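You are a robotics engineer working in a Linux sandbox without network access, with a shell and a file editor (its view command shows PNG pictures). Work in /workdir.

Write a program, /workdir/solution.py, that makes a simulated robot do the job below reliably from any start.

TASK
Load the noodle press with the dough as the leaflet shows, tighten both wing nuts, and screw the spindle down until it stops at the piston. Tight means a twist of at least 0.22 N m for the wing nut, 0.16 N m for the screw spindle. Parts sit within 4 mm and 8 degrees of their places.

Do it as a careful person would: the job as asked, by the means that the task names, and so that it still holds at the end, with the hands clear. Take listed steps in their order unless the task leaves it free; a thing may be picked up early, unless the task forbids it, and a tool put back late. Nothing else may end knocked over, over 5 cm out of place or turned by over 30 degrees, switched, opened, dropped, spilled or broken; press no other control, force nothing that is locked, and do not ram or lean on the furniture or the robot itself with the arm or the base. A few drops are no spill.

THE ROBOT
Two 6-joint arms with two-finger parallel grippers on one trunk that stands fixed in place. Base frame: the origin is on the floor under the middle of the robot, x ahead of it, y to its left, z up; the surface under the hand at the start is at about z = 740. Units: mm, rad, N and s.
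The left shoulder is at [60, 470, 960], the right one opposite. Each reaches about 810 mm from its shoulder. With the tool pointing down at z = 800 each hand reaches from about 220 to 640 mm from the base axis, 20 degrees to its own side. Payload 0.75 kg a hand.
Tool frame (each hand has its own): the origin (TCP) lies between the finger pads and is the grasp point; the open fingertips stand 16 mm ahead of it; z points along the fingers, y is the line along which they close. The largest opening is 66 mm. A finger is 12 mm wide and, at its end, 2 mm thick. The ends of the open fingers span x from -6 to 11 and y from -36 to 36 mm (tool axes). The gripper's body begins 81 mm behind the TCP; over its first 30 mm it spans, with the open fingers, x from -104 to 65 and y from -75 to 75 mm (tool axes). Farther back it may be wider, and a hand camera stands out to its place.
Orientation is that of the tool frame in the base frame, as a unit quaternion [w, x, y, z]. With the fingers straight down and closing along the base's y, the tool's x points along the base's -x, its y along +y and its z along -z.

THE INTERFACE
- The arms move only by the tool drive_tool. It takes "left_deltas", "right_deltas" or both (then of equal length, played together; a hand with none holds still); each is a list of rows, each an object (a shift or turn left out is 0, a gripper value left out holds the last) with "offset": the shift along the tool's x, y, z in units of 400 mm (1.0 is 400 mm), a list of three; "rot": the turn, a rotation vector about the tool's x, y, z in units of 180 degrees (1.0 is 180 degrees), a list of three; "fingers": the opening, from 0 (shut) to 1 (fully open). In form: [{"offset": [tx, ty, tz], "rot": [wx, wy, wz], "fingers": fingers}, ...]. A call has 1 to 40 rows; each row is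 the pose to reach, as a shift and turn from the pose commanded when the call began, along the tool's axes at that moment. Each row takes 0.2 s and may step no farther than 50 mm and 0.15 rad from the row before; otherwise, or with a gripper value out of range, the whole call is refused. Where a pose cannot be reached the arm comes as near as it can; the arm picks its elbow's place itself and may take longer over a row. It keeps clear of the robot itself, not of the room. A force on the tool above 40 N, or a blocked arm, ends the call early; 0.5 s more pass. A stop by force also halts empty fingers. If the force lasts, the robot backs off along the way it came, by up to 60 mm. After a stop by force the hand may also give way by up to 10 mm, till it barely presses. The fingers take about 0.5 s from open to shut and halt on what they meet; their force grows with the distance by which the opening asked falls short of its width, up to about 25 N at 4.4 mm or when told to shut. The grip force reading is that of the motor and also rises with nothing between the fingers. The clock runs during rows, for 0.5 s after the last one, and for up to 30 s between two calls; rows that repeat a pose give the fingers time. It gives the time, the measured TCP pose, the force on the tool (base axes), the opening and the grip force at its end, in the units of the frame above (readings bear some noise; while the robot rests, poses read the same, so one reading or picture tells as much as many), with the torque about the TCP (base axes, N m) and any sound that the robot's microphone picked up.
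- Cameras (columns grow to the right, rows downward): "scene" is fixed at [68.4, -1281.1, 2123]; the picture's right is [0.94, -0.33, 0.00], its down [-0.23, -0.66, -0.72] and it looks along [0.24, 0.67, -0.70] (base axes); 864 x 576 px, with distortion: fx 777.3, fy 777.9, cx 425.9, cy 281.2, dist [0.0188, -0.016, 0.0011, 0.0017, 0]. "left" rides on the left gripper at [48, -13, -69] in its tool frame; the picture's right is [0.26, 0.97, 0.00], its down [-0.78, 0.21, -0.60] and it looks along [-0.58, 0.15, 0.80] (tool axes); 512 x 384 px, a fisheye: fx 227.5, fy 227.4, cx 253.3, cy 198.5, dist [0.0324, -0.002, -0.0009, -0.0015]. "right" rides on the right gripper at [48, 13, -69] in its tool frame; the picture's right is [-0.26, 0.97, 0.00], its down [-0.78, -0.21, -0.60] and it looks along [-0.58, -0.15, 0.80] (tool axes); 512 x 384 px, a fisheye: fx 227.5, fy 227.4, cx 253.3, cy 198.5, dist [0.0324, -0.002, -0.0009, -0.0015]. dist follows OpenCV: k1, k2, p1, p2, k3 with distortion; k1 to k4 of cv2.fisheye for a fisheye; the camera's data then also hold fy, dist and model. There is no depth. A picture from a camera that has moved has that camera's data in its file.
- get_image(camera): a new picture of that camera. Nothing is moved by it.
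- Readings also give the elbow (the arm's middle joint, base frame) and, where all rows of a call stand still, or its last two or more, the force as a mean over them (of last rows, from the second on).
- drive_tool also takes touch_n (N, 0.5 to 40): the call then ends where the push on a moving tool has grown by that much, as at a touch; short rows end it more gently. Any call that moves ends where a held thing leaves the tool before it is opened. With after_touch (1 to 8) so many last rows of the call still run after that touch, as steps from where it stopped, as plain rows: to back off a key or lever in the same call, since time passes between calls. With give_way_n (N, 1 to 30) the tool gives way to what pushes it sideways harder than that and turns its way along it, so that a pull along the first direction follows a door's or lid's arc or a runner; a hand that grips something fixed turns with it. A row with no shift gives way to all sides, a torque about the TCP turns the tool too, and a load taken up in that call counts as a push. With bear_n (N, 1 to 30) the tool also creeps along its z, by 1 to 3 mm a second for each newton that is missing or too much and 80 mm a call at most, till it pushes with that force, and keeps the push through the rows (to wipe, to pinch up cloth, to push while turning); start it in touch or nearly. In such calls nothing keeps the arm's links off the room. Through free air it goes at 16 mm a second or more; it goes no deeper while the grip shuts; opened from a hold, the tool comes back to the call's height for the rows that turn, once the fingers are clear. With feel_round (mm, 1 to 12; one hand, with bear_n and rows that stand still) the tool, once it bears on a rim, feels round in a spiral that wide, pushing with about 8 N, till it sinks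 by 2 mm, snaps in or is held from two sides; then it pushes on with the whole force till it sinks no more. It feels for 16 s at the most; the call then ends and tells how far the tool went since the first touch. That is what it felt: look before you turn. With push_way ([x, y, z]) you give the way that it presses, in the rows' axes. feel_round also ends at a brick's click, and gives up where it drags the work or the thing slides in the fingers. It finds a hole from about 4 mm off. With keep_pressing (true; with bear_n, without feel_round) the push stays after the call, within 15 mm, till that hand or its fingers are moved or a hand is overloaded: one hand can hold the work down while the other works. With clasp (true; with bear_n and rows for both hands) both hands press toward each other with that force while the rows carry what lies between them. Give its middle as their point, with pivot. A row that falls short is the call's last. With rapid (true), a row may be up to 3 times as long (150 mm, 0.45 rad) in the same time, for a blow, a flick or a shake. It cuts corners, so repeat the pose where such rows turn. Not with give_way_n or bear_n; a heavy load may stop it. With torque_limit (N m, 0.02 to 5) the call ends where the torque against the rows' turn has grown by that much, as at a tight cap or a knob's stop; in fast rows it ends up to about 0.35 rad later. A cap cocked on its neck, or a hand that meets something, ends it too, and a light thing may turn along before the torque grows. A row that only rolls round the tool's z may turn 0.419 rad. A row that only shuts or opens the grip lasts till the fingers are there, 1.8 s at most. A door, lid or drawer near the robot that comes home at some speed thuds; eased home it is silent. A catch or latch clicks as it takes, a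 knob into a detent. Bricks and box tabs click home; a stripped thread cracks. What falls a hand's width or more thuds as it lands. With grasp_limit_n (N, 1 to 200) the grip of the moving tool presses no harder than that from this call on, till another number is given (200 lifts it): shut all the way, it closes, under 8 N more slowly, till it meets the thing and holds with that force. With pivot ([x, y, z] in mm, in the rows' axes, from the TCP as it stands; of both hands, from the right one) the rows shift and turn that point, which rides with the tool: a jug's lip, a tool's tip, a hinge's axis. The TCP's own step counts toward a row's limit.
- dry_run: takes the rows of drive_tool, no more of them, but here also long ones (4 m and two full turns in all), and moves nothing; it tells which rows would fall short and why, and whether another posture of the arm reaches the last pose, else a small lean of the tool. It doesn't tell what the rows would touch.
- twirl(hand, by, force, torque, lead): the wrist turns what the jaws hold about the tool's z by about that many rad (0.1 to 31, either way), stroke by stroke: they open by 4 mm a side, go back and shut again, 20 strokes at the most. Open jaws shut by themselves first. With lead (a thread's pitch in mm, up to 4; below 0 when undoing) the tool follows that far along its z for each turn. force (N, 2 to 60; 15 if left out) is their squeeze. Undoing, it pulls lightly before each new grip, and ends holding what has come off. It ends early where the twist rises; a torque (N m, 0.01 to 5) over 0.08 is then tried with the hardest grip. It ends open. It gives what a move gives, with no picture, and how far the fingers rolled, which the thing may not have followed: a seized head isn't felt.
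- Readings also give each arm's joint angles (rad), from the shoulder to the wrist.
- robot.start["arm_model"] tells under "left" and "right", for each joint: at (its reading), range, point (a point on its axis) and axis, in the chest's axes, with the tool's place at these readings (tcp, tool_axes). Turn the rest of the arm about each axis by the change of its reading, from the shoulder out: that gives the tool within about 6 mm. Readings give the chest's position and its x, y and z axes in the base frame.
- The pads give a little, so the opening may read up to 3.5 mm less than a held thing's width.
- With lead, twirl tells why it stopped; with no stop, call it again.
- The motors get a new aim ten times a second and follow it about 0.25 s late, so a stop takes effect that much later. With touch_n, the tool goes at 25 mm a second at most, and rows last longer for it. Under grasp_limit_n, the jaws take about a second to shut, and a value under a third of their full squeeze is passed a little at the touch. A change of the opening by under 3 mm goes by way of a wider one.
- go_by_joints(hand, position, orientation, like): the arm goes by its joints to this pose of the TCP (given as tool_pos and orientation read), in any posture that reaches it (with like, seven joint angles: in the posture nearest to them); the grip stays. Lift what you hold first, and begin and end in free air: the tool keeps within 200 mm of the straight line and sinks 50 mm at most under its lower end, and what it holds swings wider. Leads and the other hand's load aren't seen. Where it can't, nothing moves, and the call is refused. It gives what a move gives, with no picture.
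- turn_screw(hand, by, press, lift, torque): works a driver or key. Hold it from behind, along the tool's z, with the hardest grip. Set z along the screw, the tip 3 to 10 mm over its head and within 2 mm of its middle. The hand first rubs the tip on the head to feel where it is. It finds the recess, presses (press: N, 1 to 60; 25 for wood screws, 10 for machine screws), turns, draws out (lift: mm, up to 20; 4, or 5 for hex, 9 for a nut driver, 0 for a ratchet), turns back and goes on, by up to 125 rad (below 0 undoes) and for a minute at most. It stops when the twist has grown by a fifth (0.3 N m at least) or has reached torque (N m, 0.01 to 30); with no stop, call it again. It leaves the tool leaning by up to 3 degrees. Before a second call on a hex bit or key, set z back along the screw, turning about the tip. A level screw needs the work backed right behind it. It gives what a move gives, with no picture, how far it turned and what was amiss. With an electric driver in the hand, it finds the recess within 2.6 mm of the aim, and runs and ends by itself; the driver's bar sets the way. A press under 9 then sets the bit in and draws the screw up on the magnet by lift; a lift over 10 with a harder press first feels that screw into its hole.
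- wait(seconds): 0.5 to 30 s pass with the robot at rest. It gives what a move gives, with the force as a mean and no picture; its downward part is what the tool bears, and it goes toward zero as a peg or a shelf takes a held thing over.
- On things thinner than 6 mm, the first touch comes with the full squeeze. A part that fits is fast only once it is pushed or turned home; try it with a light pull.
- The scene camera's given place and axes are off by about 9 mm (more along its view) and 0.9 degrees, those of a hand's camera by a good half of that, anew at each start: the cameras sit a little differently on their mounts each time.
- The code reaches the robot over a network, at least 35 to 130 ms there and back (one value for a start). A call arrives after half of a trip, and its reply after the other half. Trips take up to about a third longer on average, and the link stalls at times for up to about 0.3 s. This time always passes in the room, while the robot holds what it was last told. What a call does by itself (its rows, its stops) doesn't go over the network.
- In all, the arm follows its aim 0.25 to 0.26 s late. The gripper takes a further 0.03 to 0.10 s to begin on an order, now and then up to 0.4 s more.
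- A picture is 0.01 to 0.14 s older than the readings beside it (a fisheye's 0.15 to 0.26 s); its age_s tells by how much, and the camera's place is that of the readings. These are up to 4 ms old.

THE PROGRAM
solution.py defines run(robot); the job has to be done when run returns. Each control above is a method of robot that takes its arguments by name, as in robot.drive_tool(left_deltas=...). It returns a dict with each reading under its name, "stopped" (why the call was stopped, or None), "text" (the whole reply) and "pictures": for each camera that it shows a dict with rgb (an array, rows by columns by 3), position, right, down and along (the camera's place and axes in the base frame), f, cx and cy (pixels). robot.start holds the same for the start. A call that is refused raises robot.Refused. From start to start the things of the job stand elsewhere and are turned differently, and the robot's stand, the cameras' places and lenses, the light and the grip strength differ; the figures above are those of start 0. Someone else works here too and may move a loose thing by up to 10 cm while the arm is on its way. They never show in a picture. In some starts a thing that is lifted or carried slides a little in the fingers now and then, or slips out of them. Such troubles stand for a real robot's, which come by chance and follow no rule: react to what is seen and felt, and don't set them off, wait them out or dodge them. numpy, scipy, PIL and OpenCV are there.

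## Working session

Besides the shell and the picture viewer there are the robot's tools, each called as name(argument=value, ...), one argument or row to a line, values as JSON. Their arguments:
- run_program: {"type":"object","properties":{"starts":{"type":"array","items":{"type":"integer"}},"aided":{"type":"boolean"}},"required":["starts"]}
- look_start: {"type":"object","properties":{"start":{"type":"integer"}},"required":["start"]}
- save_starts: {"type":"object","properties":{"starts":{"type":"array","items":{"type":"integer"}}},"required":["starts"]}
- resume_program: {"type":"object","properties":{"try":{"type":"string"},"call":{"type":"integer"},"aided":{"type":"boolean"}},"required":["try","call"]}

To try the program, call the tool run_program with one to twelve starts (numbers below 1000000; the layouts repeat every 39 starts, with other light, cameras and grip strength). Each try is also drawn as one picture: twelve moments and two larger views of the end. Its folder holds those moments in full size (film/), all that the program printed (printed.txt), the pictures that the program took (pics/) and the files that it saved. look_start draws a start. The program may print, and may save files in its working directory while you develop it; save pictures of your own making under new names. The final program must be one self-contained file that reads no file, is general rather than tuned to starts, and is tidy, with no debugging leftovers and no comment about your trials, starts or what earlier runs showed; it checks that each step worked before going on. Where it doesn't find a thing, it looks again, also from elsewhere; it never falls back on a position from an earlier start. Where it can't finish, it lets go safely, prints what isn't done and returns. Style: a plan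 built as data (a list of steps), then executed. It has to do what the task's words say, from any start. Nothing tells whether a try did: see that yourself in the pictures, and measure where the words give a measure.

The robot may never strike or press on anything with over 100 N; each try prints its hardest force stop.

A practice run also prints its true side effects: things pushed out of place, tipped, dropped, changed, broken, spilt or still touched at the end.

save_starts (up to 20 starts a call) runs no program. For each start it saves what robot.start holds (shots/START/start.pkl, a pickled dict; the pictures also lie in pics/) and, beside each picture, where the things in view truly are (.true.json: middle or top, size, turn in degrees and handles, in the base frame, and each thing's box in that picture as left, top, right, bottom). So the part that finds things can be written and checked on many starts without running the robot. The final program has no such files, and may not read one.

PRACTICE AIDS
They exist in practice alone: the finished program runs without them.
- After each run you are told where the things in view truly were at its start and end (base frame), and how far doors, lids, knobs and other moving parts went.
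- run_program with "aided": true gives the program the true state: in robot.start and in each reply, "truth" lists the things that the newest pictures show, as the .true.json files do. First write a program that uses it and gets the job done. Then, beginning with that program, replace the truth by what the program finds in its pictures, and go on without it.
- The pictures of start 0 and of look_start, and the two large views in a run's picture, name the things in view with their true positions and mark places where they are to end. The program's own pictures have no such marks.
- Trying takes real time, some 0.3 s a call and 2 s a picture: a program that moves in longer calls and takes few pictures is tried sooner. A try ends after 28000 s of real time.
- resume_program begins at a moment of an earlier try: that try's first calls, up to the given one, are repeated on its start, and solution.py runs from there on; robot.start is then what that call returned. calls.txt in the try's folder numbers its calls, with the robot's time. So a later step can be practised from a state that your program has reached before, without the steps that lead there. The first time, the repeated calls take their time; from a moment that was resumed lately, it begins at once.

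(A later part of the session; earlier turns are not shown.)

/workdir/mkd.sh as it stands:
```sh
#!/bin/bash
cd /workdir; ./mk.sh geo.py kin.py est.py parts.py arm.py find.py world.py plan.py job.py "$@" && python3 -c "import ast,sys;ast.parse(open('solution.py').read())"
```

```bash
cd /workdir && cat arm.py world.py debug.py drop.py
```

```text
from geo import *
from kin import *
from est import *


# ---------------------------------------------------------------- driving the arms

OPEN, JOINT_END = 66.0, 2.93


class Trouble(Exception):
    """A step has gone wrong in a way that another try may mend."""


class Slipped(Trouble):
    """The held thing has left the fingers."""


class Misplaced(Trouble):
    """A thing is not where it should be."""


def lifted(pose, height):
    return nudge(pose, shift_of(Z * height))


def between(start, end, count):
    step = gap(end, start)
    return [nudge(start, step * (k + 1) / count) for k in range(count)]


def rows_needed(start, end, shift=45.0, spin=0.14):
    step = gap(end, start)
    return math.ceil(max(np.linalg.norm(step[:3]) / shift, np.linalg.norm(step[3:]) / spin, 1e-6))


class Arm:
    """One arm's last order, and how its soft joints sag under its weight and stick, in mrad."""

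    SAG = np.array([0, 10.0, 11.1, 31.7, 14.0, -13.0])
    FRICTION, FRICTION_BY_LOAD = np.array([4.6, 2.9, 3.4, 0.7, 1.0, 5.2]), np.array([0, 4.8, 3.7, 12.3, 6.6, 28.0])

    def __init__(self, hand, reply):
        self.hand, self.trim, self.adrift = hand, np.zeros(6), True
        self.command = read_pose(reply, hand)
        self.aim, self.way = joints_for(hand, self.command), np.zeros(6)

    def order(self, joints):
        """The pose to command so that the joints, coming from the last aim, end at these readings."""
        joints = np.clip(self.aim + wrap(joints - self.aim), -JOINT_END, JOINT_END)
        self.way, self.aim = np.clip(self.way + (joints - self.aim) / 0.003, -1, 1), joints
        tool, points, axes = chain(self.hand, joints)
        load = np.sum(np.cross(Z, carry(tool, (-15, 0, -105)) - points) * axes, axis=1) / 300
        load[1] += 0.8 * np.cross(Z, points[2] - points[1]) @ axes[1] / 300
        lag = (self.FRICTION + self.FRICTION_BY_LOAD * np.abs(load)) * self.way - self.SAG * load
        return chain(self.hand, joints + self.trim + lag / 1000)[0]

    def halt(self, before, after):
        """Guess the command that a stop leaves: the arm stays as far from it as it was before the call."""
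        self.aim, self.adrift = joints_for(self.hand, after), True
        lead = joints_for(self.hand, self.command) - joints_for(self.hand, before)
        self.command = chain(self.hand, self.aim + lead)[0]


class Body:
    """The robot, moved and read in true poses."""

    def __init__(self, robot, estimate):
        self.robot, self.estimate, self.reply = robot, estimate, robot.start
        self.arms = {hand: Arm(hand, robot.start) for hand in SIDE}
        self.first_views = {hand: self.view_of(hand, robot.start) for hand in SIDE}

    def tool(self, hand):
        return self.estimate.tool(hand, read_joints(self.reply, hand), read_pose(self.reply, hand))

    def aimed(self, hand):
        return chain(hand, self.arms[hand].aim + self.estimate.offsets(hand))[0]

    def width(self, hand):
        return self.reply[hand + '_grip_width']

    def force(self, hand):
        return np.linalg.norm(self.reply[hand + '_force'])

    def view_of(self, hand, reply):
        picture = Picture(reply['pictures'][hand])
        return View(hand, picture, read_joints(self.reply, hand), read_pose(self.reply, hand), self.width(hand))

    def look(self, hand):
        return self.view_of(hand, self.robot.get_image(camera=hand))

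    def imagine(self, hand, pose):
        """A view as it would be from a true pose, but for the picture's colours."""
        joints = joints_for(hand, pose) - self.estimate.offsets(hand)
        return View(hand, self.first_views[hand].picture, joints, chain(hand, joints)[0], self.width(hand))

    def anchor(self, hand):
        """Give the arm an absolute order for where it stands, since rows only ever tell it changes."""
        arm = self.arms[hand]
        command = arm.order(joints_for(hand, read_pose(self.reply, hand)))
        self.reply = self.robot.go_by_joints(
            hand=hand, position=command[:3, 3].tolist(), like=self.reply[hand + '_joint angles'],
            orientation=np.roll(Rotation.from_matrix(command[:3, :3]).as_quat(), 1).tolist())
        arm.command, arm.adrift = command, False

    def drive(self, commands, opening=None, **options):
        """Send each hand's list of commanded poses as rows; gives whether a limit on the torque ended them."""
        for first in range(0, max(map(len, commands.values())), 40):
            for hand, poses in commands.items():
                steps = [inverse(self.arms[hand].command) @ pose for pose in poses[first:first + 40]]
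                options[hand + '_deltas'] = [
                    {'offset': np.round(step[:3, 3] / 400, 9).tolist(),
                     'rot': np.round(turn_of(step) / math.pi, 9).tolist(),
                     **({} if opening is None else {'fingers': min(opening / OPEN, 1.0)})} for step in steps]
            before, self.reply = self.reply, self.robot.drive_tool(**options)
            stopped = self.reply['stopped']
            for hand, poses in commands.items():
                arm, last = self.arms[hand], poses[first:first + 40][-1]
                if hand + ' hand out of reach' in self.reply['text']:
                    arm.adrift = True
                    if np.linalg.norm(gap(read_pose(self.reply, hand), last)[:3]) > 30:
                        stopped = stopped or 'the %s hand falls short' % hand
                if stopped:
                    arm.halt(read_pose(before, hand), read_pose(self.reply, hand))
                else:
                    arm.command = last
            if stopped and 'torque grew' in stopped:
                return True
            if stopped:
                raise (Slipped if 'left the tool' in stopped else Trouble)(stopped)
        return False

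    def follow(self, paths, opening=None, **options):
        """Take each hand through its list of true poses, a row for each."""
        commands = {hand: [self.arms[hand].command] for hand in paths}
        for poses in zip(*paths.values()):
            orders = {hand: self.arms[hand].order(joints_for(hand, pose) - self.estimate.offsets(hand))
                      for hand, pose in zip(paths, poses)}
            count = max(rows_needed(commands[hand][-1], order) for hand, order in orders.items())
            for hand, order in orders.items():
                commands[hand] += between(commands[hand][-1], order, count)
        self.drive({hand: poses[1:] for hand, poses in commands.items()}, opening, **options)

    def line(self, hand, end, pace=15.0, opening=None):
        start = self.aimed(hand)
        self.follow({hand: between(start, end, rows_needed(start, end, pace, 0.1)) + [end]}, opening)

    def alight(self, hand, end, hop=10.0):
        """Come down to a pose from a little above, which takes up the joints' play alike each time; gives the miss."""
        start, top = self.aimed(hand), lifted(end, hop)
        down = between(top, end, max(4, math.ceil(hop / 4)))
        self.follow({hand: between(start, top, rows_needed(start, top, 12.0, 0.1)) + [top] + down + [end]})
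        return gap(self.tool(hand), end)

    def learn(self, hand, share=0.5):
        """Allow for a share of what the arm, at rest in free air, falls short of its aim."""
        arm = self.arms[hand]
        short = np.clip(arm.aim - joints_for(hand, read_pose(self.reply, hand)), -0.015, 0.015)
        arm.trim = np.clip(arm.trim + share * short, -0.014, 0.014)

    def settle(self, hand, end, sideways, upward, hop=10.0):
        """Alight until the miss is within these bounds, which widen with each try, or the hand rests on something."""
        for count in range(6):
            miss, slack = self.alight(hand, end, hop if count == 0 else 10.0), 1 + 0.15 * count
            near = math.hypot(*miss[:2]) < sideways * slack and abs(miss[2]) < upward * slack
            if near or self.reply[hand + '_force'][2] > 11:
                break
            self.learn(hand)
        return miss

    def touch_down(self, hand):
        """Lower the fingertips the last bit, till they are felt to rest on the table."""
        for _ in range(3):
            if self.reply[hand + '_force'][2] < 9:
                self.line(hand, lifted(self.aimed(hand), -2.5))

    def grip(self, hands, opening, force=200):
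        self.drive({hand: [self.arms[hand].command] * 2 for hand in hands}, opening, grasp_limit_n=force)

    def roll(self, hand, angle, pace=0.4, **options):
        """Turn the last joint alone, clockwise as seen along the fingers."""
        arm, count = self.arms[hand], int(abs(angle) / pace) + 1
        arm.aim = arm.aim - SIDE[hand] * angle * np.eye(6)[5]
        poses = [arm.command @ upright(0, 0, 0, angle * (k + 1) / count) for k in range(count)]
        return self.drive({hand: poses}, **options)
from geo import *
from kin import *
from est import *
from parts import *
from find import *
from arm import *


# ---------------------------------------------------------------- what is known to be where

SURE, SURE_OF_DOUGH = 0.4, 0.28

# How far a held part may have moved in the fingers: hardly at all, a little, or much.
FIRM = (0.4, 0.25, 0.4, 0.003, 0.004, 0.004)
HOLD_DOUBTS = np.array([FIRM, (0.5, 0.25, 3, 0.008, 0.03, 0.04), (2.5, 0.4, 3, 0.03, 0.06, 0.05)])
DISC_DOUBTS = np.array([FIRM, (0.3, 0.25, 2, 0.06, 0.06, 0.004), (1.2, 0.4, 3, 0.08, 0.1, 0.004)])


class World:
    """The things found so far: those on the table, those that ride on the stand, and the one in a hand."""

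    def __init__(self, estimate):
        self.estimate, self.slots, self.riders, self.last_seen, self.edge = estimate, {}, {}, {}, GRID_X[0]
        self.fallen, self.hand, self.held, self.grip, self.hold, self.first_hold = set(), None, None, None, None, None

    def at(self, name):
        if name in self.riders:
            return self.at('stand') @ self.riders[name]
        if name not in self.slots:
            raise Misplaced('the %s is missing' % name)
        return self.estimate.pose(self.slots[name])

    def things(self):
        return {name: self.at(name) for name in (*self.slots, *(self.riders if 'stand' in self.slots else ()))}

    def forget(self, name):
        self.slots.pop(name, None)
        self.riders.pop(name, None)
        self.fallen.discard(name)

    def lose(self, name, why='is not where it was'):
        """Note that a thing has to be looked for anew; till it is found, the hands still keep clear of where it was."""
        self.last_seen.update(self.things())
        self.forget(name)
        raise Misplaced('the %s %s' % (name, why))

    def obstacles(self):
        return {name: pose for name, pose in {**self.last_seen, **self.things()}.items() if name != self.held}

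    def expect_at(self, name, pose, shift, spin):
        """Take a thing to rest within about shift and spin of this pose, whatever was seen of it before."""
        lift, tilt = (min(shift / 2, 1.0), min(spin, 0.04)) if name in self.fallen else (0.3, 0.002)
        spin = 0.001 if name in ROUND and name not in self.fallen else spin
        doubt = np.array([shift, shift, lift, tilt, tilt, spin])
        self.slots[name] = self.estimate.add(pose, doubt, self.slots.get(name))

    def scene(self, view, *skip):
        """The fingers and the known things, in a view's camera frame."""
        back, mount = inverse(self.estimate.camera(view)), inverse(self.estimate.mount(view.hand))
        scene = [(SHAPES[kind_of(name)], back @ pose) for name, pose in self.things().items() if name not in skip]
        if self.hand == view.hand and self.held not in skip:
            scene.append((SHAPES[kind_of(self.held)], mount @ self.hold))
        return scene + [(fingers_shape(view.width), mount)]

    def model(self, view, name):
        """The solids by which a thing is known, and the rest of the scene; the fastened bar counts with the stand."""
        if name == 'stand' and {'bar', 'nut 1', 'nut 2'} <= self.riders.keys():
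            bar = [Placed(solid, self.riders['bar']) for solid in SHAPES['bar']]
            return SHAPES[name] + bar, self.scene(view, name, 'bar')
        return (IN_SHADE if name in self.fallen else SHAPES)[kind_of(name)], self.scene(view, name)

    def sight(self, view, name, least=SURE):
        """Look for a thing on the table near where it is expected, take in what is seen, and give how well it fits."""
        (pose, spread), (solids, others) = self.estimate.expect(view, self.slots[name]), self.model(view, name)
        seen, share, information = hunt(view.picture, solids, pose, spread, others)
        if share > least:
            self.estimate.note(view, self.slots[name], seen, information)
        return share

    def find_on(self, view, name, carrier, pose, pivot, doubts):
        """A thing's pose on its carrier, or None, and whether it has moved: a wider doubt has to fit clearly better.

        The carrier's pose is in the camera's frame; the doubts are along the thing's own axes, and about the pivot.
        """
        guess, scene = carrier @ pose, self.scene(view, name)
        spread = block_diag(guess[:3, :3], guess[:3, :3])
        spread[:3, 3:] = np.cross(guess[:3, :3].T, guess[:3, 3] - carry(carrier, pivot)).T
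        best, least, moved = None, SURE_OF_DOUGH if name == 'dough' else SURE, False
        for count, doubt in enumerate(doubts):
            seen, share, _ = hunt(view.picture, IN_SHADE[kind_of(name)], guess, spread * doubt, scene)
            if share > least:
                best, moved = inverse(carrier) @ seen, count > 0
            least = max(least + 0.03 * (best is not None), share + 0.065 + 0.03 * count)
            if least > 0.87:
                break
        return best, moved

    def take_hold(self, hand, name, grip, hold):
        self.forget(name)
        self.hand, self.held, self.grip, self.hold, self.first_hold = hand, name, grip, hold, hold

    def sight_held(self, view):
        tool, doubts = inverse(self.estimate.mount(view.hand)), DISC_DOUBTS if self.held == 'disc' else HOLD_DOUBTS
        doubts = doubts[:, [1, 0, 2, 4, 3, 5]] if self.grip.crosswise else doubts
        hold, moved = self.find_on(view, self.held, tool, self.first_hold, (4, 0, 8), doubts)
        if hold is not None:
            self.hold, self.first_hold = hold, hold if moved else self.first_hold
        return hold is not None

    def sight_rider(self, view, name, spin):
        doubts = [(0.25, 0.25, 0.5, 0.004, 0.004, spin), (0.7, 0.7, 1.5, 0.025, 0.025, 2 * spin),
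                  (2, 2, 4, 0.06, 0.06, 4 * spin)]
        stand, pose = inverse(self.estimate.camera(view)) @ self.at('stand'), self.riders[name]
        pose, _ = self.find_on(view, name, stand, pose, pose[:3, 3], doubts)
        if pose is None or (name in ROUND and not self.in_its_colour(view, name, stand @ pose)):
            return False
        self.riders[name] = pose
        return True

    def in_its_colour(self, view, name, pose):
        """Whether a view has the colour of a round part, brass or dough, at this pose in the camera's frame."""
        picture = view.picture
        pixels = picture.pixels(carry(pose, SKINS[name] * [0.7, 0.7, 1]))
        own, others = (cast(scene, np.zeros(3), picture.rays(pixels))[0]
                       for scene in ([(SHAPES[name], pose)], self.scene(view, name)))
        colours = picture.sample(pixels[picture.inside(pixels) & (own < others)])
        return len(colours) > 10 and (np.median(colours @ YELLOW / (colours @ GREY + 8)) < 0.47) == (name == 'dough')

    def shown(self, view, name):
        """How many points of a thing's outline a view should show."""
        solids, others = self.model(view, name)
        return len(Edges(view.picture, solids, inverse(self.estimate.camera(view)) @ self.at(name), others).points)

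    def best_views(self, views, name):
        """The views in the order of how much of a thing's outline they should show, and how large."""
        return sorted(views, key=lambda view: -self.shown(view, name) / np.linalg.norm(
            gap(self.estimate.camera(view), self.at(name))[:3]))

    def sights(self, views, *skip):
        """What the views show beside the known things; before those to skip, other stuffs than their own count too."""
        sights = []
        for view in views:
            camera, clear = self.estimate.camera(view), unhidden(view.picture, self.scene(view, *skip))
            like = likeness(view.picture, camera, clear)
            like[WOOD] *= unhidden(view.picture, self.scene(view))
            sights.append((view.picture, camera, clear, like))
        return sights

    def free_cells(self, kind):
        """The cells of the grid where a thing of this kind may be: on the table, near enough, and not in another."""
        near = np.min([np.linalg.norm(GRID - shoulder(hand) * [1, 1, 0], axis=-1) for hand in SIDE], axis=0)
        far = 950 if kind == 'leaflet' else 790
        free = (GRID[..., 0] > self.edge + 8) & (np.abs(GRID[..., 1]) < 660) & (near < far)
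        for name, pose in self.things().items():
            if kind_of(name) in ('barrel', 'dough', 'piston', 'nut'):
                free &= np.linalg.norm(GRID[..., :2] - pose[:2, 3], axis=-1) > 36
        return free

    def guesses(self, name, views):
        """Poses that the views suggest for a thing, the likeliest first, with a score and how unusual a rest it is.

        A part that is lost may also lie on the table, or lean on other things near its last place.
        """
        kind, last = kind_of(name), self.last_seen.get(name)
        layer, free = layers_in(self.sights(views, *['block'] * (kind in ('disc', 'spindle')))), self.free_cells(kind)

        def doubtfulness(guess):
            return (0 if last is None else np.linalg.norm(gap(guess[0], last)[:2]) / 2000) - guess[1]

        def likeliest(rests, cells, lifts, count):
            return sorted((guess for rest, period in rests
                           for guess in likely_poses(layer, kind, rest, period, cells, count, lifts)), key=doubtfulness)

        yield from ((pose, score, 0) for pose, score in likeliest(RESTS[kind], free, [0], 16)[:16])
        if last is not None and name == 'stand':
            yield last, 0.3, 0
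        if last is None or kind not in FALLEN:
            return
        for pose, score in likeliest(FALLEN[kind], free, [0], 4)[:40]:
            yield self.refined(name, pose, (6, 6, 0.3, 0.01, 0.01, 0.15), views), score, 1
        layer = layers_in(self.sights(views, 'block', 'saucer', *['stand'] * (kind not in ('nut', 'spindle'))))
        top = 200 if np.linalg.norm(gap(self.obstacles()['stand'], last)[:2]) < 110 else 40
        near = np.linalg.norm(GRID[..., :2] - last[:2, 3], axis=-1) < 110
        for pose, score in likeliest(any_rests(kind), near, np.arange(0, top, LAYER), 3)[:24]:
            yield self.refined(name, pose, (6, 6, 6, 0.1, 0.1, 0.1), views), score, 2

    def refined(self, name, pose, doubt, views):
        self.expect_at(name, pose, 3, 0.08)
        shots = [(view.picture, self.estimate.camera(view), IN_SHADE[kind_of(name)], self.scene(view, name))
                 for view in self.best_views(views, name)[:4]]
        for _ in range(2):
            pose, _ = fit_all(shots, pose, np.array(doubt), pose)
        return pose

    def find(self, name, views, checks=None):
        """Search for a thing in some views and prove it in the checks; gives whether it was found."""
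        checks, lost = checks or views, name in self.last_seen

        def suppose(pose, unusual):
            self.fallen |= {name} if unusual else set()
            self.expect_at(name, pose, *((0.7, 0.015) if unusual else (10 if name == 'leaflet' else 3, 0.08)))
            return self.best_views(checks, name)[:5 if lost else 3]

        self.forget(name)
        best, found = SURE + 0.15, None
        for pose, score, unusual in self.guesses(name, views):
            share = np.mean([self.sight(view, name, 1) * min(self.shown(view, name) / 50, 1)
                             for view in suppose(pose, unusual)])
            merit = share + (0.15 - 0.04 * unusual + 0.1 * score if lost else 0.5 * score)
            self.forget(name)
            if merit > best and share > SURE * lost:
                best, found = merit, (pose, unusual)
            if share > (0.85 if lost else 0.7):
                break
        for view in suppose(*found)[:3] if found else ():
            self.sight(view, name)
        return bool(found)


# ---------------------------------------------------------------- practice only
import pickle, time, os, traceback, json
np.set_printoptions(precision=1, suppress=True, linewidth=220)
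DEG=np.array([1,1,1,57.3,57.3,57.3]); R=math.radians
NAMES={'noodle disc':'disc','press barrel':'barrel','rice dough roll':'dough','piston':'piston','bridge bar':'bar','wing nut':'nut','screw spindle':'spindle','parts block':'block','press stand':'stand'}
LOG=open('trace.txt','w')
def say(*a):
    print(f'#{SPY.n} t{SPY.t:.0f}',*a,file=LOG,flush=True)
def small(r):
    o={k:v for k,v in r.items() if k!='text'}
    if o.get('pictures'): o['pictures']={c:{**p,'rgb':cv2.imencode('.jpg',np.asarray(p['rgb']),[cv2.IMWRITE_JPEG_QUALITY,96,cv2.IMWRITE_JPEG_SAMPLING_FACTOR,cv2.IMWRITE_JPEG_SAMPLING_FACTOR_444])[1]} for c,p in o['pictures'].items()}
    return o
class Spy:
    def __init__(s,robot): s.r=robot; s.start=robot.start; s.Refused=robot.Refused; s.log=[('start',{},small(robot.start))]; s.n=0; s.t=0; s.truth=robot.start.get('truth'); s.pics=0
    def __getattr__(s,name):
        def call(**kw):
            r=getattr(s.r,name)(**kw); s.n+=1; s.log.append((name,kw,small(r))); s.t=r.get('time',s.t)
            if name=='get_image': s.truth=r.get('truth'); s.pics+=1
            if r.get('stopped') and 'torque grew' not in r['stopped']: say('STOPPED',r['stopped'])
            for l in r['text'].split('\n'):
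                if 'sound' in l or 'heard' in l or 'short' in l: say('TEXT',l[:200])
            return r
        return call
    def save(s): pickle.dump(s.log,open('log.pkl','wb'))
def true_of(name,near):
    c=[t for t in SPY.truth or [] if NAMES.get(t['name'])==kind_of(name)]
    if not c: return ''
    t=min(c,key=lambda t:np.linalg.norm(np.array(t['centre'][:2])-near[:2])); st=[t for t in SPY.truth if t['name']=='press stand']
    o=f"TRUE {t['centre'][:2]} z{t['foot_top_z'][0]-740} yaw{t['yaw']} tilt{t['tilt']}"
    return o
def wrap_(cls,name,after):
    f=getattr(cls,name) if cls else globals()[name]
    def g(*a,**k):
        r=f(*a,**k); after(r,*a,**k); return r
    setattr(cls,name,g) if cls else globals().__setitem__(name,g)
_sight=World.sight
def sight_(s,v,name,least=SURE):
    a=s.at(name); r=_sight(s,v,name,least)
    SHARES.clear()
    if least<1: say(f'  sight {name} p{SPY.pics} {r:.2f}',s.at(name)[:2,3],f'{yaw_of(s.at(name))*57.3:.1f} d',gap(s.at(name),a)[:2],true_of(name,a[:3,3]) if name!='stand' else '')
    return r
World.sight=sight_
wrap_(None,'hunt',lambda r,*a: SHARES.append(round(r[1],2)))
SHARES=[]
def found_(r,s,v,name,c,pose,pv,d):
    P=r[0]; w=s.estimate.camera(v)@c@(pose if P is None else P)
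    say(f'  {"held" if name==s.held else "rider"} {name} p{SPY.pics}',*SHARES,*(['NONE'] if P is None else ['MOVED'*r[1]+' d',gap(P,pose)*DEG,'' if name==s.held else P[:3,3]]),f'tilt {tilt_of(w)*57.3:.1f}',true_of(name,w[:3,3])); SHARES.clear()
wrap_(World,'find_on',found_)
wrap_(None,'find_mount',lambda r,*a: say(' mount',inverse(r[0])[:3,3],round(r[1],2)))
wrap_(World,'find',lambda r,s,name,*a: say(' find',name,r))
wrap_(Body,'alight',lambda r,s,h,e,hop=10: say(f'  alight hop{hop:.0f}',r*DEG,'F',s.reply[h+'_force']))
wrap_(Body,'grip',lambda r,s,hs,o,f=200: o==0 and say('  grip',[(s.width(h),s.reply[h+'_finger_force']) for h in hs],'F',[s.reply[h+'_force'] for h in hs]))
wrap_(Body,'roll',lambda r,s,h,a,**k: a>0 and say(f'  roll {a:.2f} stop {r} T',s.reply[h+'_wrist_torque'],'F',s.reply[h+'_force'],'miss',gap(s.tool(h),s.aimed(h))[:3],'w',s.width(h)))
wrap_(None,'plan_work_spot',lambda r,*a: say(' spot',r[0] and [(c[:2,3],round(yaw_of(c)*57.3)) for c in r[0]],r[1]))
_rec=Job.recover
def rec_(s,t):
    say('RECOVER',t); print(f'  #{SPY.n}')
    if not isinstance(t,Trouble): print(''.join(traceback.format_exception(type(t),t,t.__traceback__))[-700:])
    _rec(s,t)
Job.recover=rec_
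_pc=plan_carry
def plan_carry(things,name,least=-16.0,*a,**k):
    p=_pc(things,name,least,*a,**k)
    if least<0 and p.hand and 'stand' in things and np.allclose(things['stand'],JOB.world.at('stand')): z=p.grasp[:3,2]; say(f' plan {name} {p.hand} merit {p.merit:.1f} lean {math.degrees(math.atan2(z[0],-z[2])):.0f} side {z[1]*57.3:.0f} yaw {p.yaw*57.3:.0f}')
    return p
class Pk(pickle.Pickler):
    def persistent_id(s,o):
        if o is SPY: return 'SPY'
        if o is JOB.body.reply: return 'SPY'
        return o.__name__ if isinstance(o,type) and globals().get(o.__name__) is o and o.__module__==Pk.__module__ else None
class Un(pickle.Unpickler):
    def persistent_load(s,n): return globals()[n]
def run(robot):
    global SPY,JOB
    SPY=Spy(robot); first=0; cfg=json.load(open('/workdir/cfg.json')); c0=time.process_time()
    if robot.start['time']>0 and cfg.get('fresh'):
        f=cfg['fresh']; first=f['step']; r=dict(SPY.wait(seconds=0.5)); r['pictures']={h:SPY.get_image(camera=h)['pictures'][h] for h in SIDE}; SPY.start=r
        JOB=job=Job(SPY); w=job.world; w.last_seen['stand']=upright(*f['stand'][:2],TABLE,R(f['stand'][2])); job.clear(); job.find_cameras(); V=job.overview()
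        w.expect_at('stand',w.last_seen['stand'],1,0.01)
        for n in f['riders']: w.riders[n]=job.on_seat(n,THREADS['nut'].end if 'nut' in n else SEATS[n].rest,w.at('stand')@upright(0,0,0,math.pi/2))
        for v in w.best_views(V,'stand')[:9]*2: w.sight(v,'stand')
        job.home=job.estimate.add(upright(*f['home'],TABLE,0),np.ones(6)*1e-3)
        w.edge=f['home'][0]-234
        for n in f['riders']: w.riders[n]=job.on_seat(n,THREADS['nut'].end if 'nut' in n else SEATS[n].rest,w.at('stand')@upright(0,0,0,math.pi/2))
        for n in TO_FIND:
            if n not in f['riders'] and n not in f['lost']: w.find(n,V)
        for n,p in f['lost'].items(): w.last_seen[n]=upright(*p,TABLE,0)
    elif robot.start['time']>0:
        job,first,SPY.n,SPY.pics=Un(open(f"/workdir/runs/{cfg['resume']}.pkl",'rb')).load(); job.body.reply=robot.start; SPY.t=robot.start['time']
        if cfg.get('lose'):
            name,h=cfg['lose']; job.body.arms={x:Arm(x,robot.start) for x in SIDE}; job.resting=set()
            job.world.forget(name); job.world.last_seen[name]=upright(*job.body.tool(h)[:2,3],TABLE,0)
    else: job=Job(SPY)
    JOB=job; marks=[]
    try:
        for k,(words,*step) in list(enumerate(PLAN+ENDING))[first:cfg.get('last',99)+1]:
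            say('STEP',k,words); Pk(open(f'ck{k}.pkl','wb')).dump((job,k,SPY.n,SPY.pics)); marks.append(f'{k}@{SPY.n}')
            if not job.attempt(words,*step): print('FAILED',words); say('FAILED'); [job.attempt(*e) for e in ENDING]; break
        else: Pk(open(f'ck{k+1}.pkl','wb')).dump((job,k+1,SPY.n,SPY.pics))
    except BaseException as e: print(traceback.format_exc()[-900:] if isinstance(e,Exception) else "")
    print(' '.join(marks),f'end@{SPY.n} t{SPY.t:.0f} cpu{time.process_time()-c0:.0f} pics{SPY.pics}'); SPY.save()


# ---------------------------------------------------------------- practice only: let parts fall on their way
import random
_route=Job.route; DROPPED=set()
def route_(s,hand,end):
    w,b=s.world,s.body; cfg=json.load(open('/workdir/cfg.json'))
    if w.hand==hand and w.held in cfg.get('drop',[]) and w.held not in DROPPED:
        DROPPED.add(w.held); rnd=random.Random(int(b.reply['left_tool_pos'][0]*10)+len(DROPPED))
        if b.arms[hand].adrift: b.anchor(hand)
        rows=plan_route(s.room(),hand,b.aimed(hand),end,b.width(hand),carry(w.hold,SKINS[kind_of(w.held)]))
        k=max(1,int(len(rows)*rnd.uniform(*cfg.get('frac',[0.05,0.9])))); width=b.width(hand)
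        b.follow({hand:rows[:k]}); b.follow({hand:rows[k:k+2] or rows[-1:]},min(width+14,66))
        say('DROP',w.held,k,len(rows),(b.tool(hand)@w.hold)[:3,3]); print('drop',w.held,k,len(rows),(b.tool(hand)@w.hold)[:3,3])
        b.grip([hand],0); raise Slipped('dropped on purpose')
    return _route(s,hand,end)
Job.route=route_
class Enough(BaseException): pass
_loc=Job.locate; MISSED=[]
def loc_(s,name):
    try: return _loc(s,name)
    except Trouble as t:
        if 'not to be seen' in str(t): MISSED.append(name)
        if MISSED.count(name)>=2: say('ENOUGH',[(t['name'],t['centre']) for t in SPY.truth]); print('GONE',name); raise Enough()
        raise
Job.locate=loc_
```

```bash
cd /workdir && cat tmp/sub.py && ./mkd.sh debug.py drop.py && cat cfg.json
```

```text
def sub(f,a,b,n=1):
    s=open(f).read(); assert s.count(a)>=1,(f,a); open(f,'w').write(s.replace(a,b) if n==0 else s.replace(a,b,n))
def cut(f,a,b,new):
    """replace from the start of a up to the start of b"""
    s=open(f).read(); i=s.index(a); j=s.index(b,i+1) if b else len(s); open(f,'w').write(s[:i]+new+s[j:])
{"last":2,"drop":["disc"],"frac":[0.02,1.0]}
```

run_program(
  starts=[413,414,417,424,425,426,427,428],
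  aided=true,
)

```text
start 413: the program ran to its end; ended at 448 s after 152 calls; force stops 0; side effects: none; picture: runs/057_start413/film.png
truly, at the start (base frame, mm): noodle disc middle [513.0, 396.0, 782.0], turned 85.0 degrees; press barrel middle [448.0, 241.0, 775.0], turned -52.0 degrees; rice dough roll middle [312.0, 205.0, 762.0], turned -45.0 degrees; piston middle [308.0, -32.0, 762.0], turned -14.0 degrees; bridge bar middle [564.0, -207.0, 750.0], turned -75.0 degrees; wing nut middle [533.0, -89.0, 752.0], turned 164.0 degrees; wing nut middle [274.0, -192.0, 752.0], turned 67.0 degrees; screw spindle middle [508.0, 337.0, 786.0], turned -5.0 degrees; press stand middle [494.0, 70.0, 844.0], turned -90.0 degrees; steel saucer middle [370.0, 390.0, 745.0], turned 90.0 degrees
truly, at the end (base frame, mm): noodle disc middle [499.0, 231.0, 742.0], turned -15.0 degrees; press barrel middle [440.0, 243.0, 775.0], turned -51.0 degrees; rice dough roll middle [312.0, 205.0, 762.0], turned -45.0 degrees; piston middle [308.0, -32.0, 762.0], turned -14.0 degrees; bridge bar middle [564.0, -207.0, 750.0], turned -75.0 degrees; wing nut middle [274.0, -192.0, 752.0], turned 67.0 degrees; screw spindle middle [508.0, 337.0, 786.0], turned -5.0 degrees; steel saucer middle [370.0, 390.0, 745.0], turned 90.0 degrees; parts block middle [510.0, 366.0, 760.0], turned -95.0 degrees; press stand middle [494.0, 70.0, 844.0], turned -90.0 degrees
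drop disc 15 35 [ 478.1  200.7 1022.6]
While trying to lay the disc in the ring: dropped on purpose.
  #44
While trying to lay the disc in the ring: the disc is not where it was.
  #58
While trying to lay the disc in the ring: the disc is not where it was.
  #72
While trying to lay the disc in the ring: the disc is not where it was.
  #85
While trying to lay the disc in the ring: the disc is not where it was.
  #98
While trying to lay the disc in the ring: the disc is not where it was.
  #111
While trying to lay the disc in the ring: the disc is not where it was.
  #124
While trying to lay the disc in the ring: the disc is not where it was.
  #137
While trying to lay the disc in the ring: the disc is not where it was.
FAILED lay the disc in the ring
0@0 1@4 2@33 end@152 t448 cpu170 pics57

start 414: the program ran to its end; ended at 162 s after 76 calls; force stops 0; side effects: none; picture: runs/057_start414/film.png
truly, at the start (base frame, mm): noodle disc middle [539.0, 322.0, 782.0], turned 115.0 degrees; press barrel middle [318.0, 76.0, 775.0], turned 102.0 degrees; rice dough roll middle [504.0, 460.0, 762.0], turned -137.0 degrees; piston middle [298.0, -62.0, 762.0], turned 62.0 degrees; bridge bar middle [353.0, -267.0, 750.0], turned 124.0 degrees; wing nut middle [443.0, -254.0, 752.0], turned 70.0 degrees; wing nut middle [532.0, -323.0, 752.0], turned 129.0 degrees; screw spindle middle [564.0, 267.0, 786.0], turned 25.0 degrees; press stand middle [494.0, 70.0, 844.0], turned -90.0 degrees; steel saucer middle [370.0, 390.0, 745.0], turned 90.0 degrees; parts block middle [551.0, 294.0, 760.0], turned -65.0 degrees; leaflet middle [734.0, -160.0, 873.0], turned -86.0 degrees
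truly, at the end (base frame, mm): noodle disc middle [470.0, 71.0, 825.0], turned -133.0 degrees; press barrel middle [318.0, 76.0, 775.0], turned 102.0 degrees; rice dough roll middle [504.0, 460.0, 762.0], turned -137.0 degrees; piston middle [298.0, -62.0, 762.0], turned 62.0 degrees; bridge bar middle [353.0, -267.0, 750.0], turned 124.0 degrees; wing nut middle [443.0, -254.0, 752.0], turned 70.0 degrees; wing nut middle [532.0, -323.0, 752.0], turned 129.0 degrees; screw spindle middle [562.0, 263.0, 786.0], turned 43.0 degrees; press stand middle [494.0, 70.0, 844.0], turned -90.0 degrees; parts block middle [551.0, 294.0, 760.0], turned -66.0 degrees; leaflet middle [734.0, -160.0, 873.0], turned -86.0 degrees; steel saucer middle [370.0, 390.0, 745.0], turned 90.0 degrees
drop disc 6 33 [525.  240.8 979.7]
While trying to lay the disc in the ring: dropped on purpose.
  #44
0@0 1@4 2@33 end@76 t162 cpu57 pics26

start 417: the program ran to its end; ended at 242 s after 115 calls; force stops 0; side effects: none; picture: runs/057_start417/film.png
truly, at the start (base frame, mm): noodle disc middle [605.0, 245.0, 782.0], turned 60.0 degrees; press barrel middle [426.0, 99.0, 775.0], turned -38.0 degrees; rice dough roll middle [381.0, -83.0, 762.0], turned -74.0 degrees; piston middle [385.0, -173.0, 762.0], turned 121.0 degrees; bridge bar middle [552.0, -508.0, 750.0], turned 152.0 degrees; wing nut middle [371.0, -293.0, 752.0], turned 33.0 degrees; wing nut middle [452.0, -322.0, 752.0], turned 42.0 degrees; screw spindle middle [575.0, 193.0, 786.0], turned -30.0 degrees; press stand middle [544.0, -80.0, 844.0], turned -90.0 degrees; steel saucer middle [420.0, 240.0, 745.0], turned 90.0 degrees; parts block middle [590.0, 219.0, 760.0], turned -120.0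 degrees
truly, at the end (base frame, mm): noodle disc middle [519.0, -86.0, 825.0], turned 3.0 degrees; press barrel middle [426.0, 99.0, 775.0], turned -38.0 degrees; rice dough roll middle [381.0, -83.0, 762.0], turned -74.0 degrees; piston middle [385.0, -173.0, 762.0], turned 121.0 degrees; bridge bar middle [552.0, -508.0, 750.0], turned 152.0 degrees; wing nut middle [371.0, -293.0, 752.0], turned 33.0 degrees; wing nut middle [452.0, -322.0, 752.0], turned 42.0 degrees; screw spindle middle [575.0, 193.0, 786.0], turned -30.0 degrees; press stand middle [541.0, -96.0, 844.0], turned -116.0 degrees; parts block middle [590.0, 218.0, 760.0], turned -120.0 degrees; leaflet middle [794.0, -307.0, 873.0], turned -97.0 degrees; steel saucer middle [420.0, 240.0, 745.0], turned 90.0 degrees
drop disc 3 46 [585.2 238.5 870.1]
While trying to lay the disc in the ring: dropped on purpose.
  #64
0@0 1@4 2@33 end@115 t242 cpu61 pics34

start 424: the program ran to its end; ended at 158 s after 73 calls; force stops 0; side effects: none; picture: runs/057_start424/film.png
truly, at the start (base frame, mm): noodle disc middle [610.0, 343.0, 782.0], turned 96.0 degrees; press barrel middle [432.0, 7.0, 775.0], turned 81.0 degrees; rice dough roll middle [414.0, 121.0, 762.0], turned 3.0 degrees; piston middle [427.0, -148.0, 762.0], turned -167.0 degrees; bridge bar middle [624.0, -190.0, 750.0], turned -121.0 degrees; wing nut middle [497.0, -193.0, 752.0], turned -14.0 degrees; wing nut middle [485.0, -355.0, 752.0], turned 140.0 degrees; screw spindle middle [617.0, 284.0, 786.0], turned 6.0 degrees; press stand middle [594.0, 70.0, 844.0], turned -90.0 degrees
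truly, at the end (base frame, mm): noodle disc middle [571.0, 70.0, 825.0], turned 174.0 degrees; press barrel middle [432.0, 7.0, 775.0], turned 81.0 degrees; rice dough roll middle [414.0, 121.0, 762.0], turned 3.0 degrees; piston middle [427.0, -148.0, 762.0], turned -167.0 degrees; bridge bar middle [624.0, -190.0, 750.0], turned -121.0 degrees; wing nut middle [497.0, -193.0, 752.0], turned -14.0 degrees; wing nut middle [485.0, -355.0, 752.0], turned 140.0 degrees; screw spindle middle [617.0, 284.0, 786.0], turned 6.0 degrees; press stand middle [594.0, 70.0, 844.0], turned -90.0 degrees; parts block middle [614.0, 314.0, 760.0], turned -84.0 degrees; leaflet middle [890.0, -64.0, 873.0], turned -94.0 degrees; steel saucer middle [470.0, 390.0, 745.0], turned 90.0 degrees
drop disc 36 45 [482.2 127.  857.1]
While trying to lay the disc in the ring: dropped on purpose.
  #44
0@0 1@4 2@33 end@73 t158 cpu45 pics26

start 425: the program ran to its end; ended at 221 s after 99 calls; force stops 0; side effects: none; picture: runs/057_start425/film.png
truly, at the start (base frame, mm): noodle disc middle [648.0, 314.0, 782.0], turned 119.0 degrees; press barrel middle [415.0, -7.0, 775.0], turned -67.0 degrees; rice dough roll middle [397.0, 212.0, 762.0], turned -165.0 degrees; piston middle [459.0, -99.0, 762.0], turned -13.0 degrees; bridge bar middle [446.0, -324.0, 750.0], turned -3.0 degrees; wing nut middle [490.0, -216.0, 752.0], turned -82.0 degrees; wing nut middle [564.0, -348.0, 752.0], turned 109.0 degrees; screw spindle middle [677.0, 261.0, 786.0], turned 29.0 degrees; press stand middle [594.0, 20.0, 844.0], turned -90.0 degrees; steel saucer middle [470.0, 340.0, 745.0], turned 90.0 degrees
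truly, at the end (base frame, mm): noodle disc middle [571.0, 3.0, 825.0], turned 82.0 degrees; press barrel middle [415.0, -7.0, 775.0], turned -67.0 degrees; rice dough roll middle [397.0, 212.0, 762.0], turned -165.0 degrees; piston middle [459.0, -99.0, 762.0], turned -13.0 degrees; bridge bar middle [446.0, -324.0, 750.0], turned -3.0 degrees; wing nut middle [490.0, -216.0, 752.0], turned -82.0 degrees; wing nut middle [564.0, -348.0, 752.0], turned 109.0 degrees; screw spindle middle [677.0, 261.0, 786.0], turned 29.0 degrees; press stand middle [595.0, 3.0, 844.0], turned -92.0 degrees; parts block middle [663.0, 288.0, 760.0], turned -61.0 degrees; steel saucer middle [470.0, 340.0, 745.0], turned 90.0 degrees; leaflet middle [864.0, -173.0, 873.0], turned -99.0 degrees
drop disc 14 16 [570.2  21.8 863.8]
While trying to lay the disc in the ring: dropped on purpose.
  #44
0@0 1@4 2@33 end@99 t221 cpu57 pics34

start 426: the program ran to its end; ended at 161 s after 73 calls; force stops 0; side effects: none; picture: runs/057_start426/film.png
truly, at the start (base frame, mm): noodle disc middle [523.0, 251.0, 782.0], turned 91.0 degrees; press barrel middle [347.0, -52.0, 775.0], turned -53.0 degrees; rice dough roll middle [484.0, 385.0, 762.0], turned -49.0 degrees; piston middle [296.0, -188.0, 762.0], turned 164.0 degrees; bridge bar middle [462.0, -277.0, 750.0], turned 22.0 degrees; wing nut middle [434.0, -127.0, 752.0], turned 59.0 degrees; wing nut middle [348.0, -329.0, 752.0], turned -110.0 degrees; screw spindle middle [525.0, 191.0, 786.0], turned 1.0 degrees; press stand middle [494.0, 20.0, 844.0], turned -90.0 degrees; steel saucer middle [370.0, 340.0, 745.0], turned 90.0 degrees; parts block middle [524.0, 221.0, 760.0], turned -89.0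 degrees
truly, at the end (base frame, mm): noodle disc middle [470.0, 20.0, 825.0], turned -131.0 degrees; press barrel middle [347.0, -52.0, 775.0], turned -53.0 degrees; rice dough roll middle [484.0, 385.0, 762.0], turned -49.0 degrees; piston middle [296.0, -188.0, 762.0], turned 164.0 degrees; bridge bar middle [462.0, -277.0, 750.0], turned 22.0 degrees; wing nut middle [434.0, -127.0, 752.0], turned 59.0 degrees; wing nut middle [348.0, -329.0, 752.0], turned -110.0 degrees; screw spindle middle [525.0, 191.0, 786.0], turned 1.0 degrees; press stand middle [494.0, 20.0, 844.0], turned -90.0 degrees; parts block middle [524.0, 221.0, 760.0], turned -89.0 degrees; steel saucer middle [370.0, 340.0, 745.0], turned 90.0 degrees; leaflet middle [685.0, -344.0, 873.0], turned -92.0 degrees
drop disc 28 39 [377.8 146.  859.6]
While trying to lay the disc in the ring: dropped on purpose.
  #44
0@0 1@4 2@33 end@73 t161 cpu54 pics26

start 427: the program ran to its end; ended at 155 s after 73 calls; force stops 0; side effects: none; picture: runs/057_start427/film.png
truly, at the start (base frame, mm): noodle disc middle [576.0, 388.0, 782.0], turned 68.0 degrees; press barrel middle [347.0, 239.0, 775.0], turned 145.0 degrees; rice dough roll middle [359.0, 47.0, 762.0], turned -112.0 degrees; piston middle [339.0, -118.0, 762.0], turned -88.0 degrees; bridge bar middle [581.0, -198.0, 750.0], turned 61.0 degrees; wing nut middle [328.0, -42.0, 752.0], turned -6.0 degrees; wing nut middle [364.0, -272.0, 752.0], turned -128.0 degrees; screw spindle middle [553.0, 332.0, 786.0], turned -22.0 degrees; press stand middle [494.0, 70.0, 844.0], turned -90.0 degrees; steel saucer middle [370.0, 390.0, 745.0], turned 90.0 degrees
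truly, at the end (base frame, mm): noodle disc middle [470.0, 70.0, 825.0], turned -60.0 degrees; press barrel middle [347.0, 239.0, 775.0], turned 145.0 degrees; rice dough roll middle [352.0, 47.0, 762.0], turned -105.0 degrees; piston middle [339.0, -118.0, 762.0], turned -88.0 degrees; bridge bar middle [581.0, -198.0, 750.0], turned 61.0 degrees; wing nut middle [328.0, -42.0, 752.0], turned -6.0 degrees; wing nut middle [364.0, -272.0, 752.0], turned -128.0 degrees; screw spindle middle [553.0, 332.0, 786.0], turned -22.0 degrees; press stand middle [494.0, 70.0, 844.0], turned -90.0 degrees; parts block middle [564.0, 360.0, 760.0], turned -112.0 degrees; steel saucer middle [370.0, 390.0, 745.0], turned 90.0 degrees; leaflet middle [799.0, -215.0, 873.0], turned -91.0 degrees
drop disc 16 21 [453.3  59.5 871.8]
While trying to lay the disc in the ring: dropped on purpose.
  #44
0@0 1@4 2@33 end@73 t155 cpu43 pics26

start 428: the program ran to its end; ended at 308 s after 132 calls; force stops 0; side effects: none; picture: runs/057_start428/film.png
truly, at the start (base frame, mm): noodle disc middle [648.0, 213.0, 782.0], turned 85.0 degrees; press barrel middle [324.0, 71.0, 775.0], turned 119.0 degrees; rice dough roll middle [510.0, 371.0, 762.0], turned -33.0 degrees; piston middle [377.0, -212.0, 762.0], turned -156.0 degrees; bridge bar middle [500.0, -208.0, 750.0], turned -152.0 degrees; wing nut middle [342.0, -360.0, 752.0], turned 157.0 degrees; wing nut middle [596.0, -357.0, 752.0], turned -76.0 degrees; screw spindle middle [642.0, 154.0, 786.0], turned -5.0 degrees; press stand middle [544.0, -30.0, 844.0], turned -90.0 degrees; steel saucer middle [420.0, 290.0, 745.0], turned 90.0 degrees; parts block middle [645.0, 183.0, 760.0], turned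 -95.0 degrees
truly, at the end (base frame, mm): noodle disc middle [406.0, 318.0, 744.0], turned -30.0 degrees; press barrel middle [324.0, 71.0, 775.0], turned 119.0 degrees; rice dough roll middle [510.0, 371.0, 762.0], turned -33.0 degrees; piston middle [377.0, -212.0, 762.0], turned -156.0 degrees; bridge bar middle [500.0, -208.0, 750.0], turned -152.0 degrees; wing nut middle [342.0, -360.0, 752.0], turned 157.0 degrees; wing nut middle [596.0, -357.0, 752.0], turned -76.0 degrees; screw spindle middle [642.0, 154.0, 786.0], turned -5.0 degrees; press stand middle [544.0, -30.0, 844.0], turned -90.0 degrees; steel saucer middle [410.0, 312.0, 745.0], turned 101.0 degrees
drop disc 2 45 [579.6 202.  843.6]
While trying to lay the disc in the ring: dropped on purpose.
  #45
While trying to lay the disc in the ring: stopped in row 7 (left hand): the held thing left the tool; the commanded pose is now the measured one.
  #65
While trying to lay the disc in the ring: the disc is not to be seen.
  #100
GONE disc

0@0 1@4 2@33 end@132 t308 cpu124 pics53
```

```bash
cd /workdir && grep -n "DROP" runs/057_start413/trace.txt; sed -n '/DROP/,$p' runs/057_start413/trace.txt | head -70
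```

```text
70:#43 t104 DROP disc 15 35 [ 478.1  200.7 1022.6]
#43 t104 DROP disc 15 35 [ 478.1  200.7 1022.6]
#44 t105   grip [(0.0, 18.8)] F [[-4.8, 2.4, -2.2]]
#44 t105 RECOVER dropped on purpose
#52 t120   sight disc p20 0.95 [492.9 228.2] -0.0 d [0.3 0.2] TRUE [499.0, 231.0] z0.0 yaw-15.0 tilt180
#52 t120   sight disc p20 0.86 [492.7 228. ] -0.0 d [-0.2 -0.2] TRUE [499.0, 231.0] z0.0 yaw-15.0 tilt180
#52 t120   sight disc p20 0.96 [492.7 228. ] -0.0 d [ 0. -0.] TRUE [499.0, 231.0] z0.0 yaw-15.0 tilt180
#52 t120  find disc True
#52 t120  plan disc left merit 7.0 lean 0 side 0 yaw -70
#54 t139   sight disc p21 0.95 [491.8 228.5] -15.0 d [-0.9  0.6] TRUE [499.0, 231.0] z0.0 yaw-15.0 tilt180
#55 t142   alight hop30 [-0.2 -0.2  2.3  0.1 -0.1 -0.2] F [-1.1, 1.4, 5.2]
#56 t144   alight hop10 [ 0.7  0.4  2.7 -0.3 -0.2  0.1] F [-5.8, 1.9, 6.8]
#57 t146   alight hop10 [-0.2  1.6  2.4 -0.   0.1  0. ] F [-6.8, 3.4, 10.3]
#58 t146   sight disc p22 0.00 [491.8 228.5] -15.0 d [0. 0.] TRUE [499.0, 231.0] z0.0 yaw-15.0 tilt180
#58 t146   sight disc p22 0.00 [491.8 228.5] -15.0 d [0. 0.] TRUE [499.0, 231.0] z0.0 yaw-15.0 tilt180
#58 t146 RECOVER the disc is not where it was
#65 t160   sight disc p25 0.96 [492.9 227.9] -0.0 d [0.1 0.1] TRUE [499.0, 231.0] z0.0 yaw-15.0 tilt180
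#65 t160   sight disc p25 0.94 [492.8 227.8] -0.0 d [-0.1 -0.1] TRUE [499.0, 231.0] z0.0 yaw-15.0 tilt180
#65 t160   sight disc p25 0.88 [492.8 227.7] -0.0 d [ 0.  -0.1] TRUE [499.0, 231.0] z0.0 yaw-15.0 tilt180
#65 t160  find disc True
#65 t160  plan disc left merit 7.0 lean 0 side 0 yaw -70
#67 t179   sight disc p26 0.96 [491.7 228.7] -15.0 d [-1.1  1. ] TRUE [499.0, 231.0] z0.0 yaw-15.0 tilt180
#68 t182   alight hop30 [ 1.7 -0.6  2.6 -0.2 -0.5 -0.1] F [1.0, 0.7, 7.9]
#69 t184   alight hop10 [-1.   0.5  2.5  0.1  0.3 -0.1] F [-5.4, 2.7, 8.0]
#70 t186   alight hop10 [ 0.5  0.1  2.6 -0.2 -0.2 -0.1] F [-3.0, 0.2, 8.8]
#71 t188   alight hop10 [-0.1  0.2  2.8 -0.  -0.   0.1] F [-5.1, 1.2, 10.8]
#72 t188   sight disc p27 0.00 [491.7 228.7] -15.0 d [0. 0.] TRUE [499.0, 231.0] z0.0 yaw-15.0 tilt180
#72 t188   sight disc p27 0.00 [491.7 228.7] -15.0 d [0. 0.] TRUE [499.0, 231.0] z0.0 yaw-15.0 tilt180
#72 t188 RECOVER the disc is not where it was
#79 t202   sight disc p30 0.95 [493.2 227.9] -0.0 d [0.  0.1] TRUE [499.0, 231.0] z0.0 yaw-15.0 tilt180
#79 t202   sight disc p30 0.94 [493.1 227.8] -0.0 d [-0.1 -0.1] TRUE [499.0, 231.0] z0.0 yaw-15.0 tilt180
#79 t202   sight disc p30 0.95 [493.1 227.8] -0.0 d [0.1 0. ] TRUE [499.0, 231.0] z0.0 yaw-15.0 tilt180
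#79 t202  find disc True
#79 t202  plan disc left merit 7.0 lean 0 side 0 yaw -70
#81 t221   sight disc p31 0.95 [491.4 228.5] -15.0 d [-1.7  0.7] TRUE [499.0, 231.0] z0.0 yaw-15.0 tilt180
#82 t224   alight hop30 [ 1.4  0.2  3.3 -0.3 -0.1 -0.1] F [-2.3, -0.5, 7.7]
#83 t226   alight hop10 [-0.7  1.7  2.9 -0.  -0.1 -0. ] F [-5.7, 3.9, 10.4]
#84 t228   alight hop10 [-0.8  1.9  2.8  0.   0.1 -0. ] F [-8.0, 3.7, 11.9]
#85 t228   sight disc p32 0.00 [491.4 228.5] -15.0 d [0. 0.] TRUE [499.0, 231.0] z0.0 yaw-15.0 tilt180
#85 t228   sight disc p32 0.00 [491.4 228.5] -15.0 d [0. 0.] TRUE [499.0, 231.0] z0.0 yaw-15.0 tilt180
#85 t228 RECOVER the disc is not where it was
#92 t242   sight disc p35 0.96 [492.9 228.2] -0.0 d [-0.   0.1] TRUE [499.0, 231.0] z0.0 yaw-15.0 tilt180
#92 t242   sight disc p35 0.93 [492.8 228. ] -0.0 d [-0.1 -0.2] TRUE [499.0, 231.0] z0.0 yaw-15.0 tilt180
#92 t242   sight disc p35 0.94 [492.9 228.1] -0.0 d [0.1 0.1] TRUE [499.0, 231.0] z0.0 yaw-15.0 tilt180
#92 t242  find disc True
#92 t242  plan disc left merit 7.0 lean 0 side 0 yaw -70
#94 t262   sight disc p36 0.95 [491.7 228.4] -15.0 d [-1.2  0.4] TRUE [499.0, 231.0] z0.0 yaw-15.0 tilt180
#95 t266   alight hop30 [ 0.4  0.7  3.2 -0.2  0.   0.2] F [-1.6, -0.1, 7.9]
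#96 t268   alight hop10 [ 0.2  2.5  2.7  0.2 -0.1 -0. ] F [-8.4, 4.7, 9.2]
#97 t270   alight hop10 [-0.   1.1  2.7  0.   0.2  0.2] F [-7.3, 3.3, 12.3]
#98 t270   sight disc p37 0.00 [491.7 228.4] -15.0 d [0. 0.] TRUE [499.0, 231.0] z0.0 yaw-15.0 tilt180
#98 t270   sight disc p37 0.00 [491.7 228.4] -15.0 d [0. 0.] TRUE [499.0, 231.0] z0.0 yaw-15.0 tilt180
#98 t270 RECOVER the disc is not where it was
#105 t284   sight disc p40 0.84 [493.4 228. ] -0.0 d [-0.   0.1] TRUE [499.0, 231.0] z0.0 yaw-15.0 tilt180
#105 t284   sight disc p40 0.94 [493.3 227.9] -0.0 d [-0.  -0.1] TRUE [499.0, 231.0] z0.0 yaw-15.0 tilt180
#105 t284   sight disc p40 0.96 [493.4 227.9] -0.0 d [0.1 0. ] TRUE [499.0, 231.0] z0.0 yaw-15.0 tilt180
#105 t284  find disc True
#105 t284  plan disc left merit 7.0 lean 0 side 0 yaw -70
#107 t304   sight disc p41 0.96 [491.8 228.6] -15.0 d [-1.7  0.6] TRUE [499.0, 231.0] z0.0 yaw-15.0 tilt180
#108 t308   alight hop30 [ 0.6 -0.1  3.  -0.1 -0.  -0.1] F [0.0, -1.0, 7.9]
#109 t310   alight hop10 [-0.7  1.   3.   0.  -0.3 -0.2] F [-4.9, 2.6, 7.7]
#110 t312   alight hop10 [-1.7  1.8  2.6  0.3  0.2  0.3] F [-8.8, 3.6, 12.5]
#111 t312   sight disc p42 0.00 [491.8 228.6] -15.0 d [0. 0.] TRUE [499.0, 231.0] z0.0 yaw-15.0 tilt180
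#111 t312   sight disc p42 0.00 [491.8 228.6] -15.0 d [0. 0.] TRUE [499.0, 231.0] z0.0 yaw-15.0 tilt180
#111 t312 RECOVER the disc is not where it was
#118 t326   sight disc p45 0.89 [493.4 228.3] -0.0 d [0.1 0.1] TRUE [499.0, 231.0] z0.0 yaw-15.0 tilt180
#118 t326   sight disc p45 0.95 [493.3 228.2] -0.0 d [-0.1 -0.1] TRUE [499.0, 231.0] z0.0 yaw-15.0 tilt180
#118 t326   sight disc p45 0.81 [493.3 228.2] -0.0 d [0. 0.] TRUE [499.0, 231.0] z0.0 yaw-15.0 tilt180
#118 t326  find disc True
#118 t326  plan disc left merit 7.0 lean 0 side 0 yaw -70
#120 t347   sight disc p46 0.95 [491.5 228.6] -15.0 d [-1.8  0.4] TRUE [499.0, 231.0] z0.0 yaw-15.0 tilt180
```

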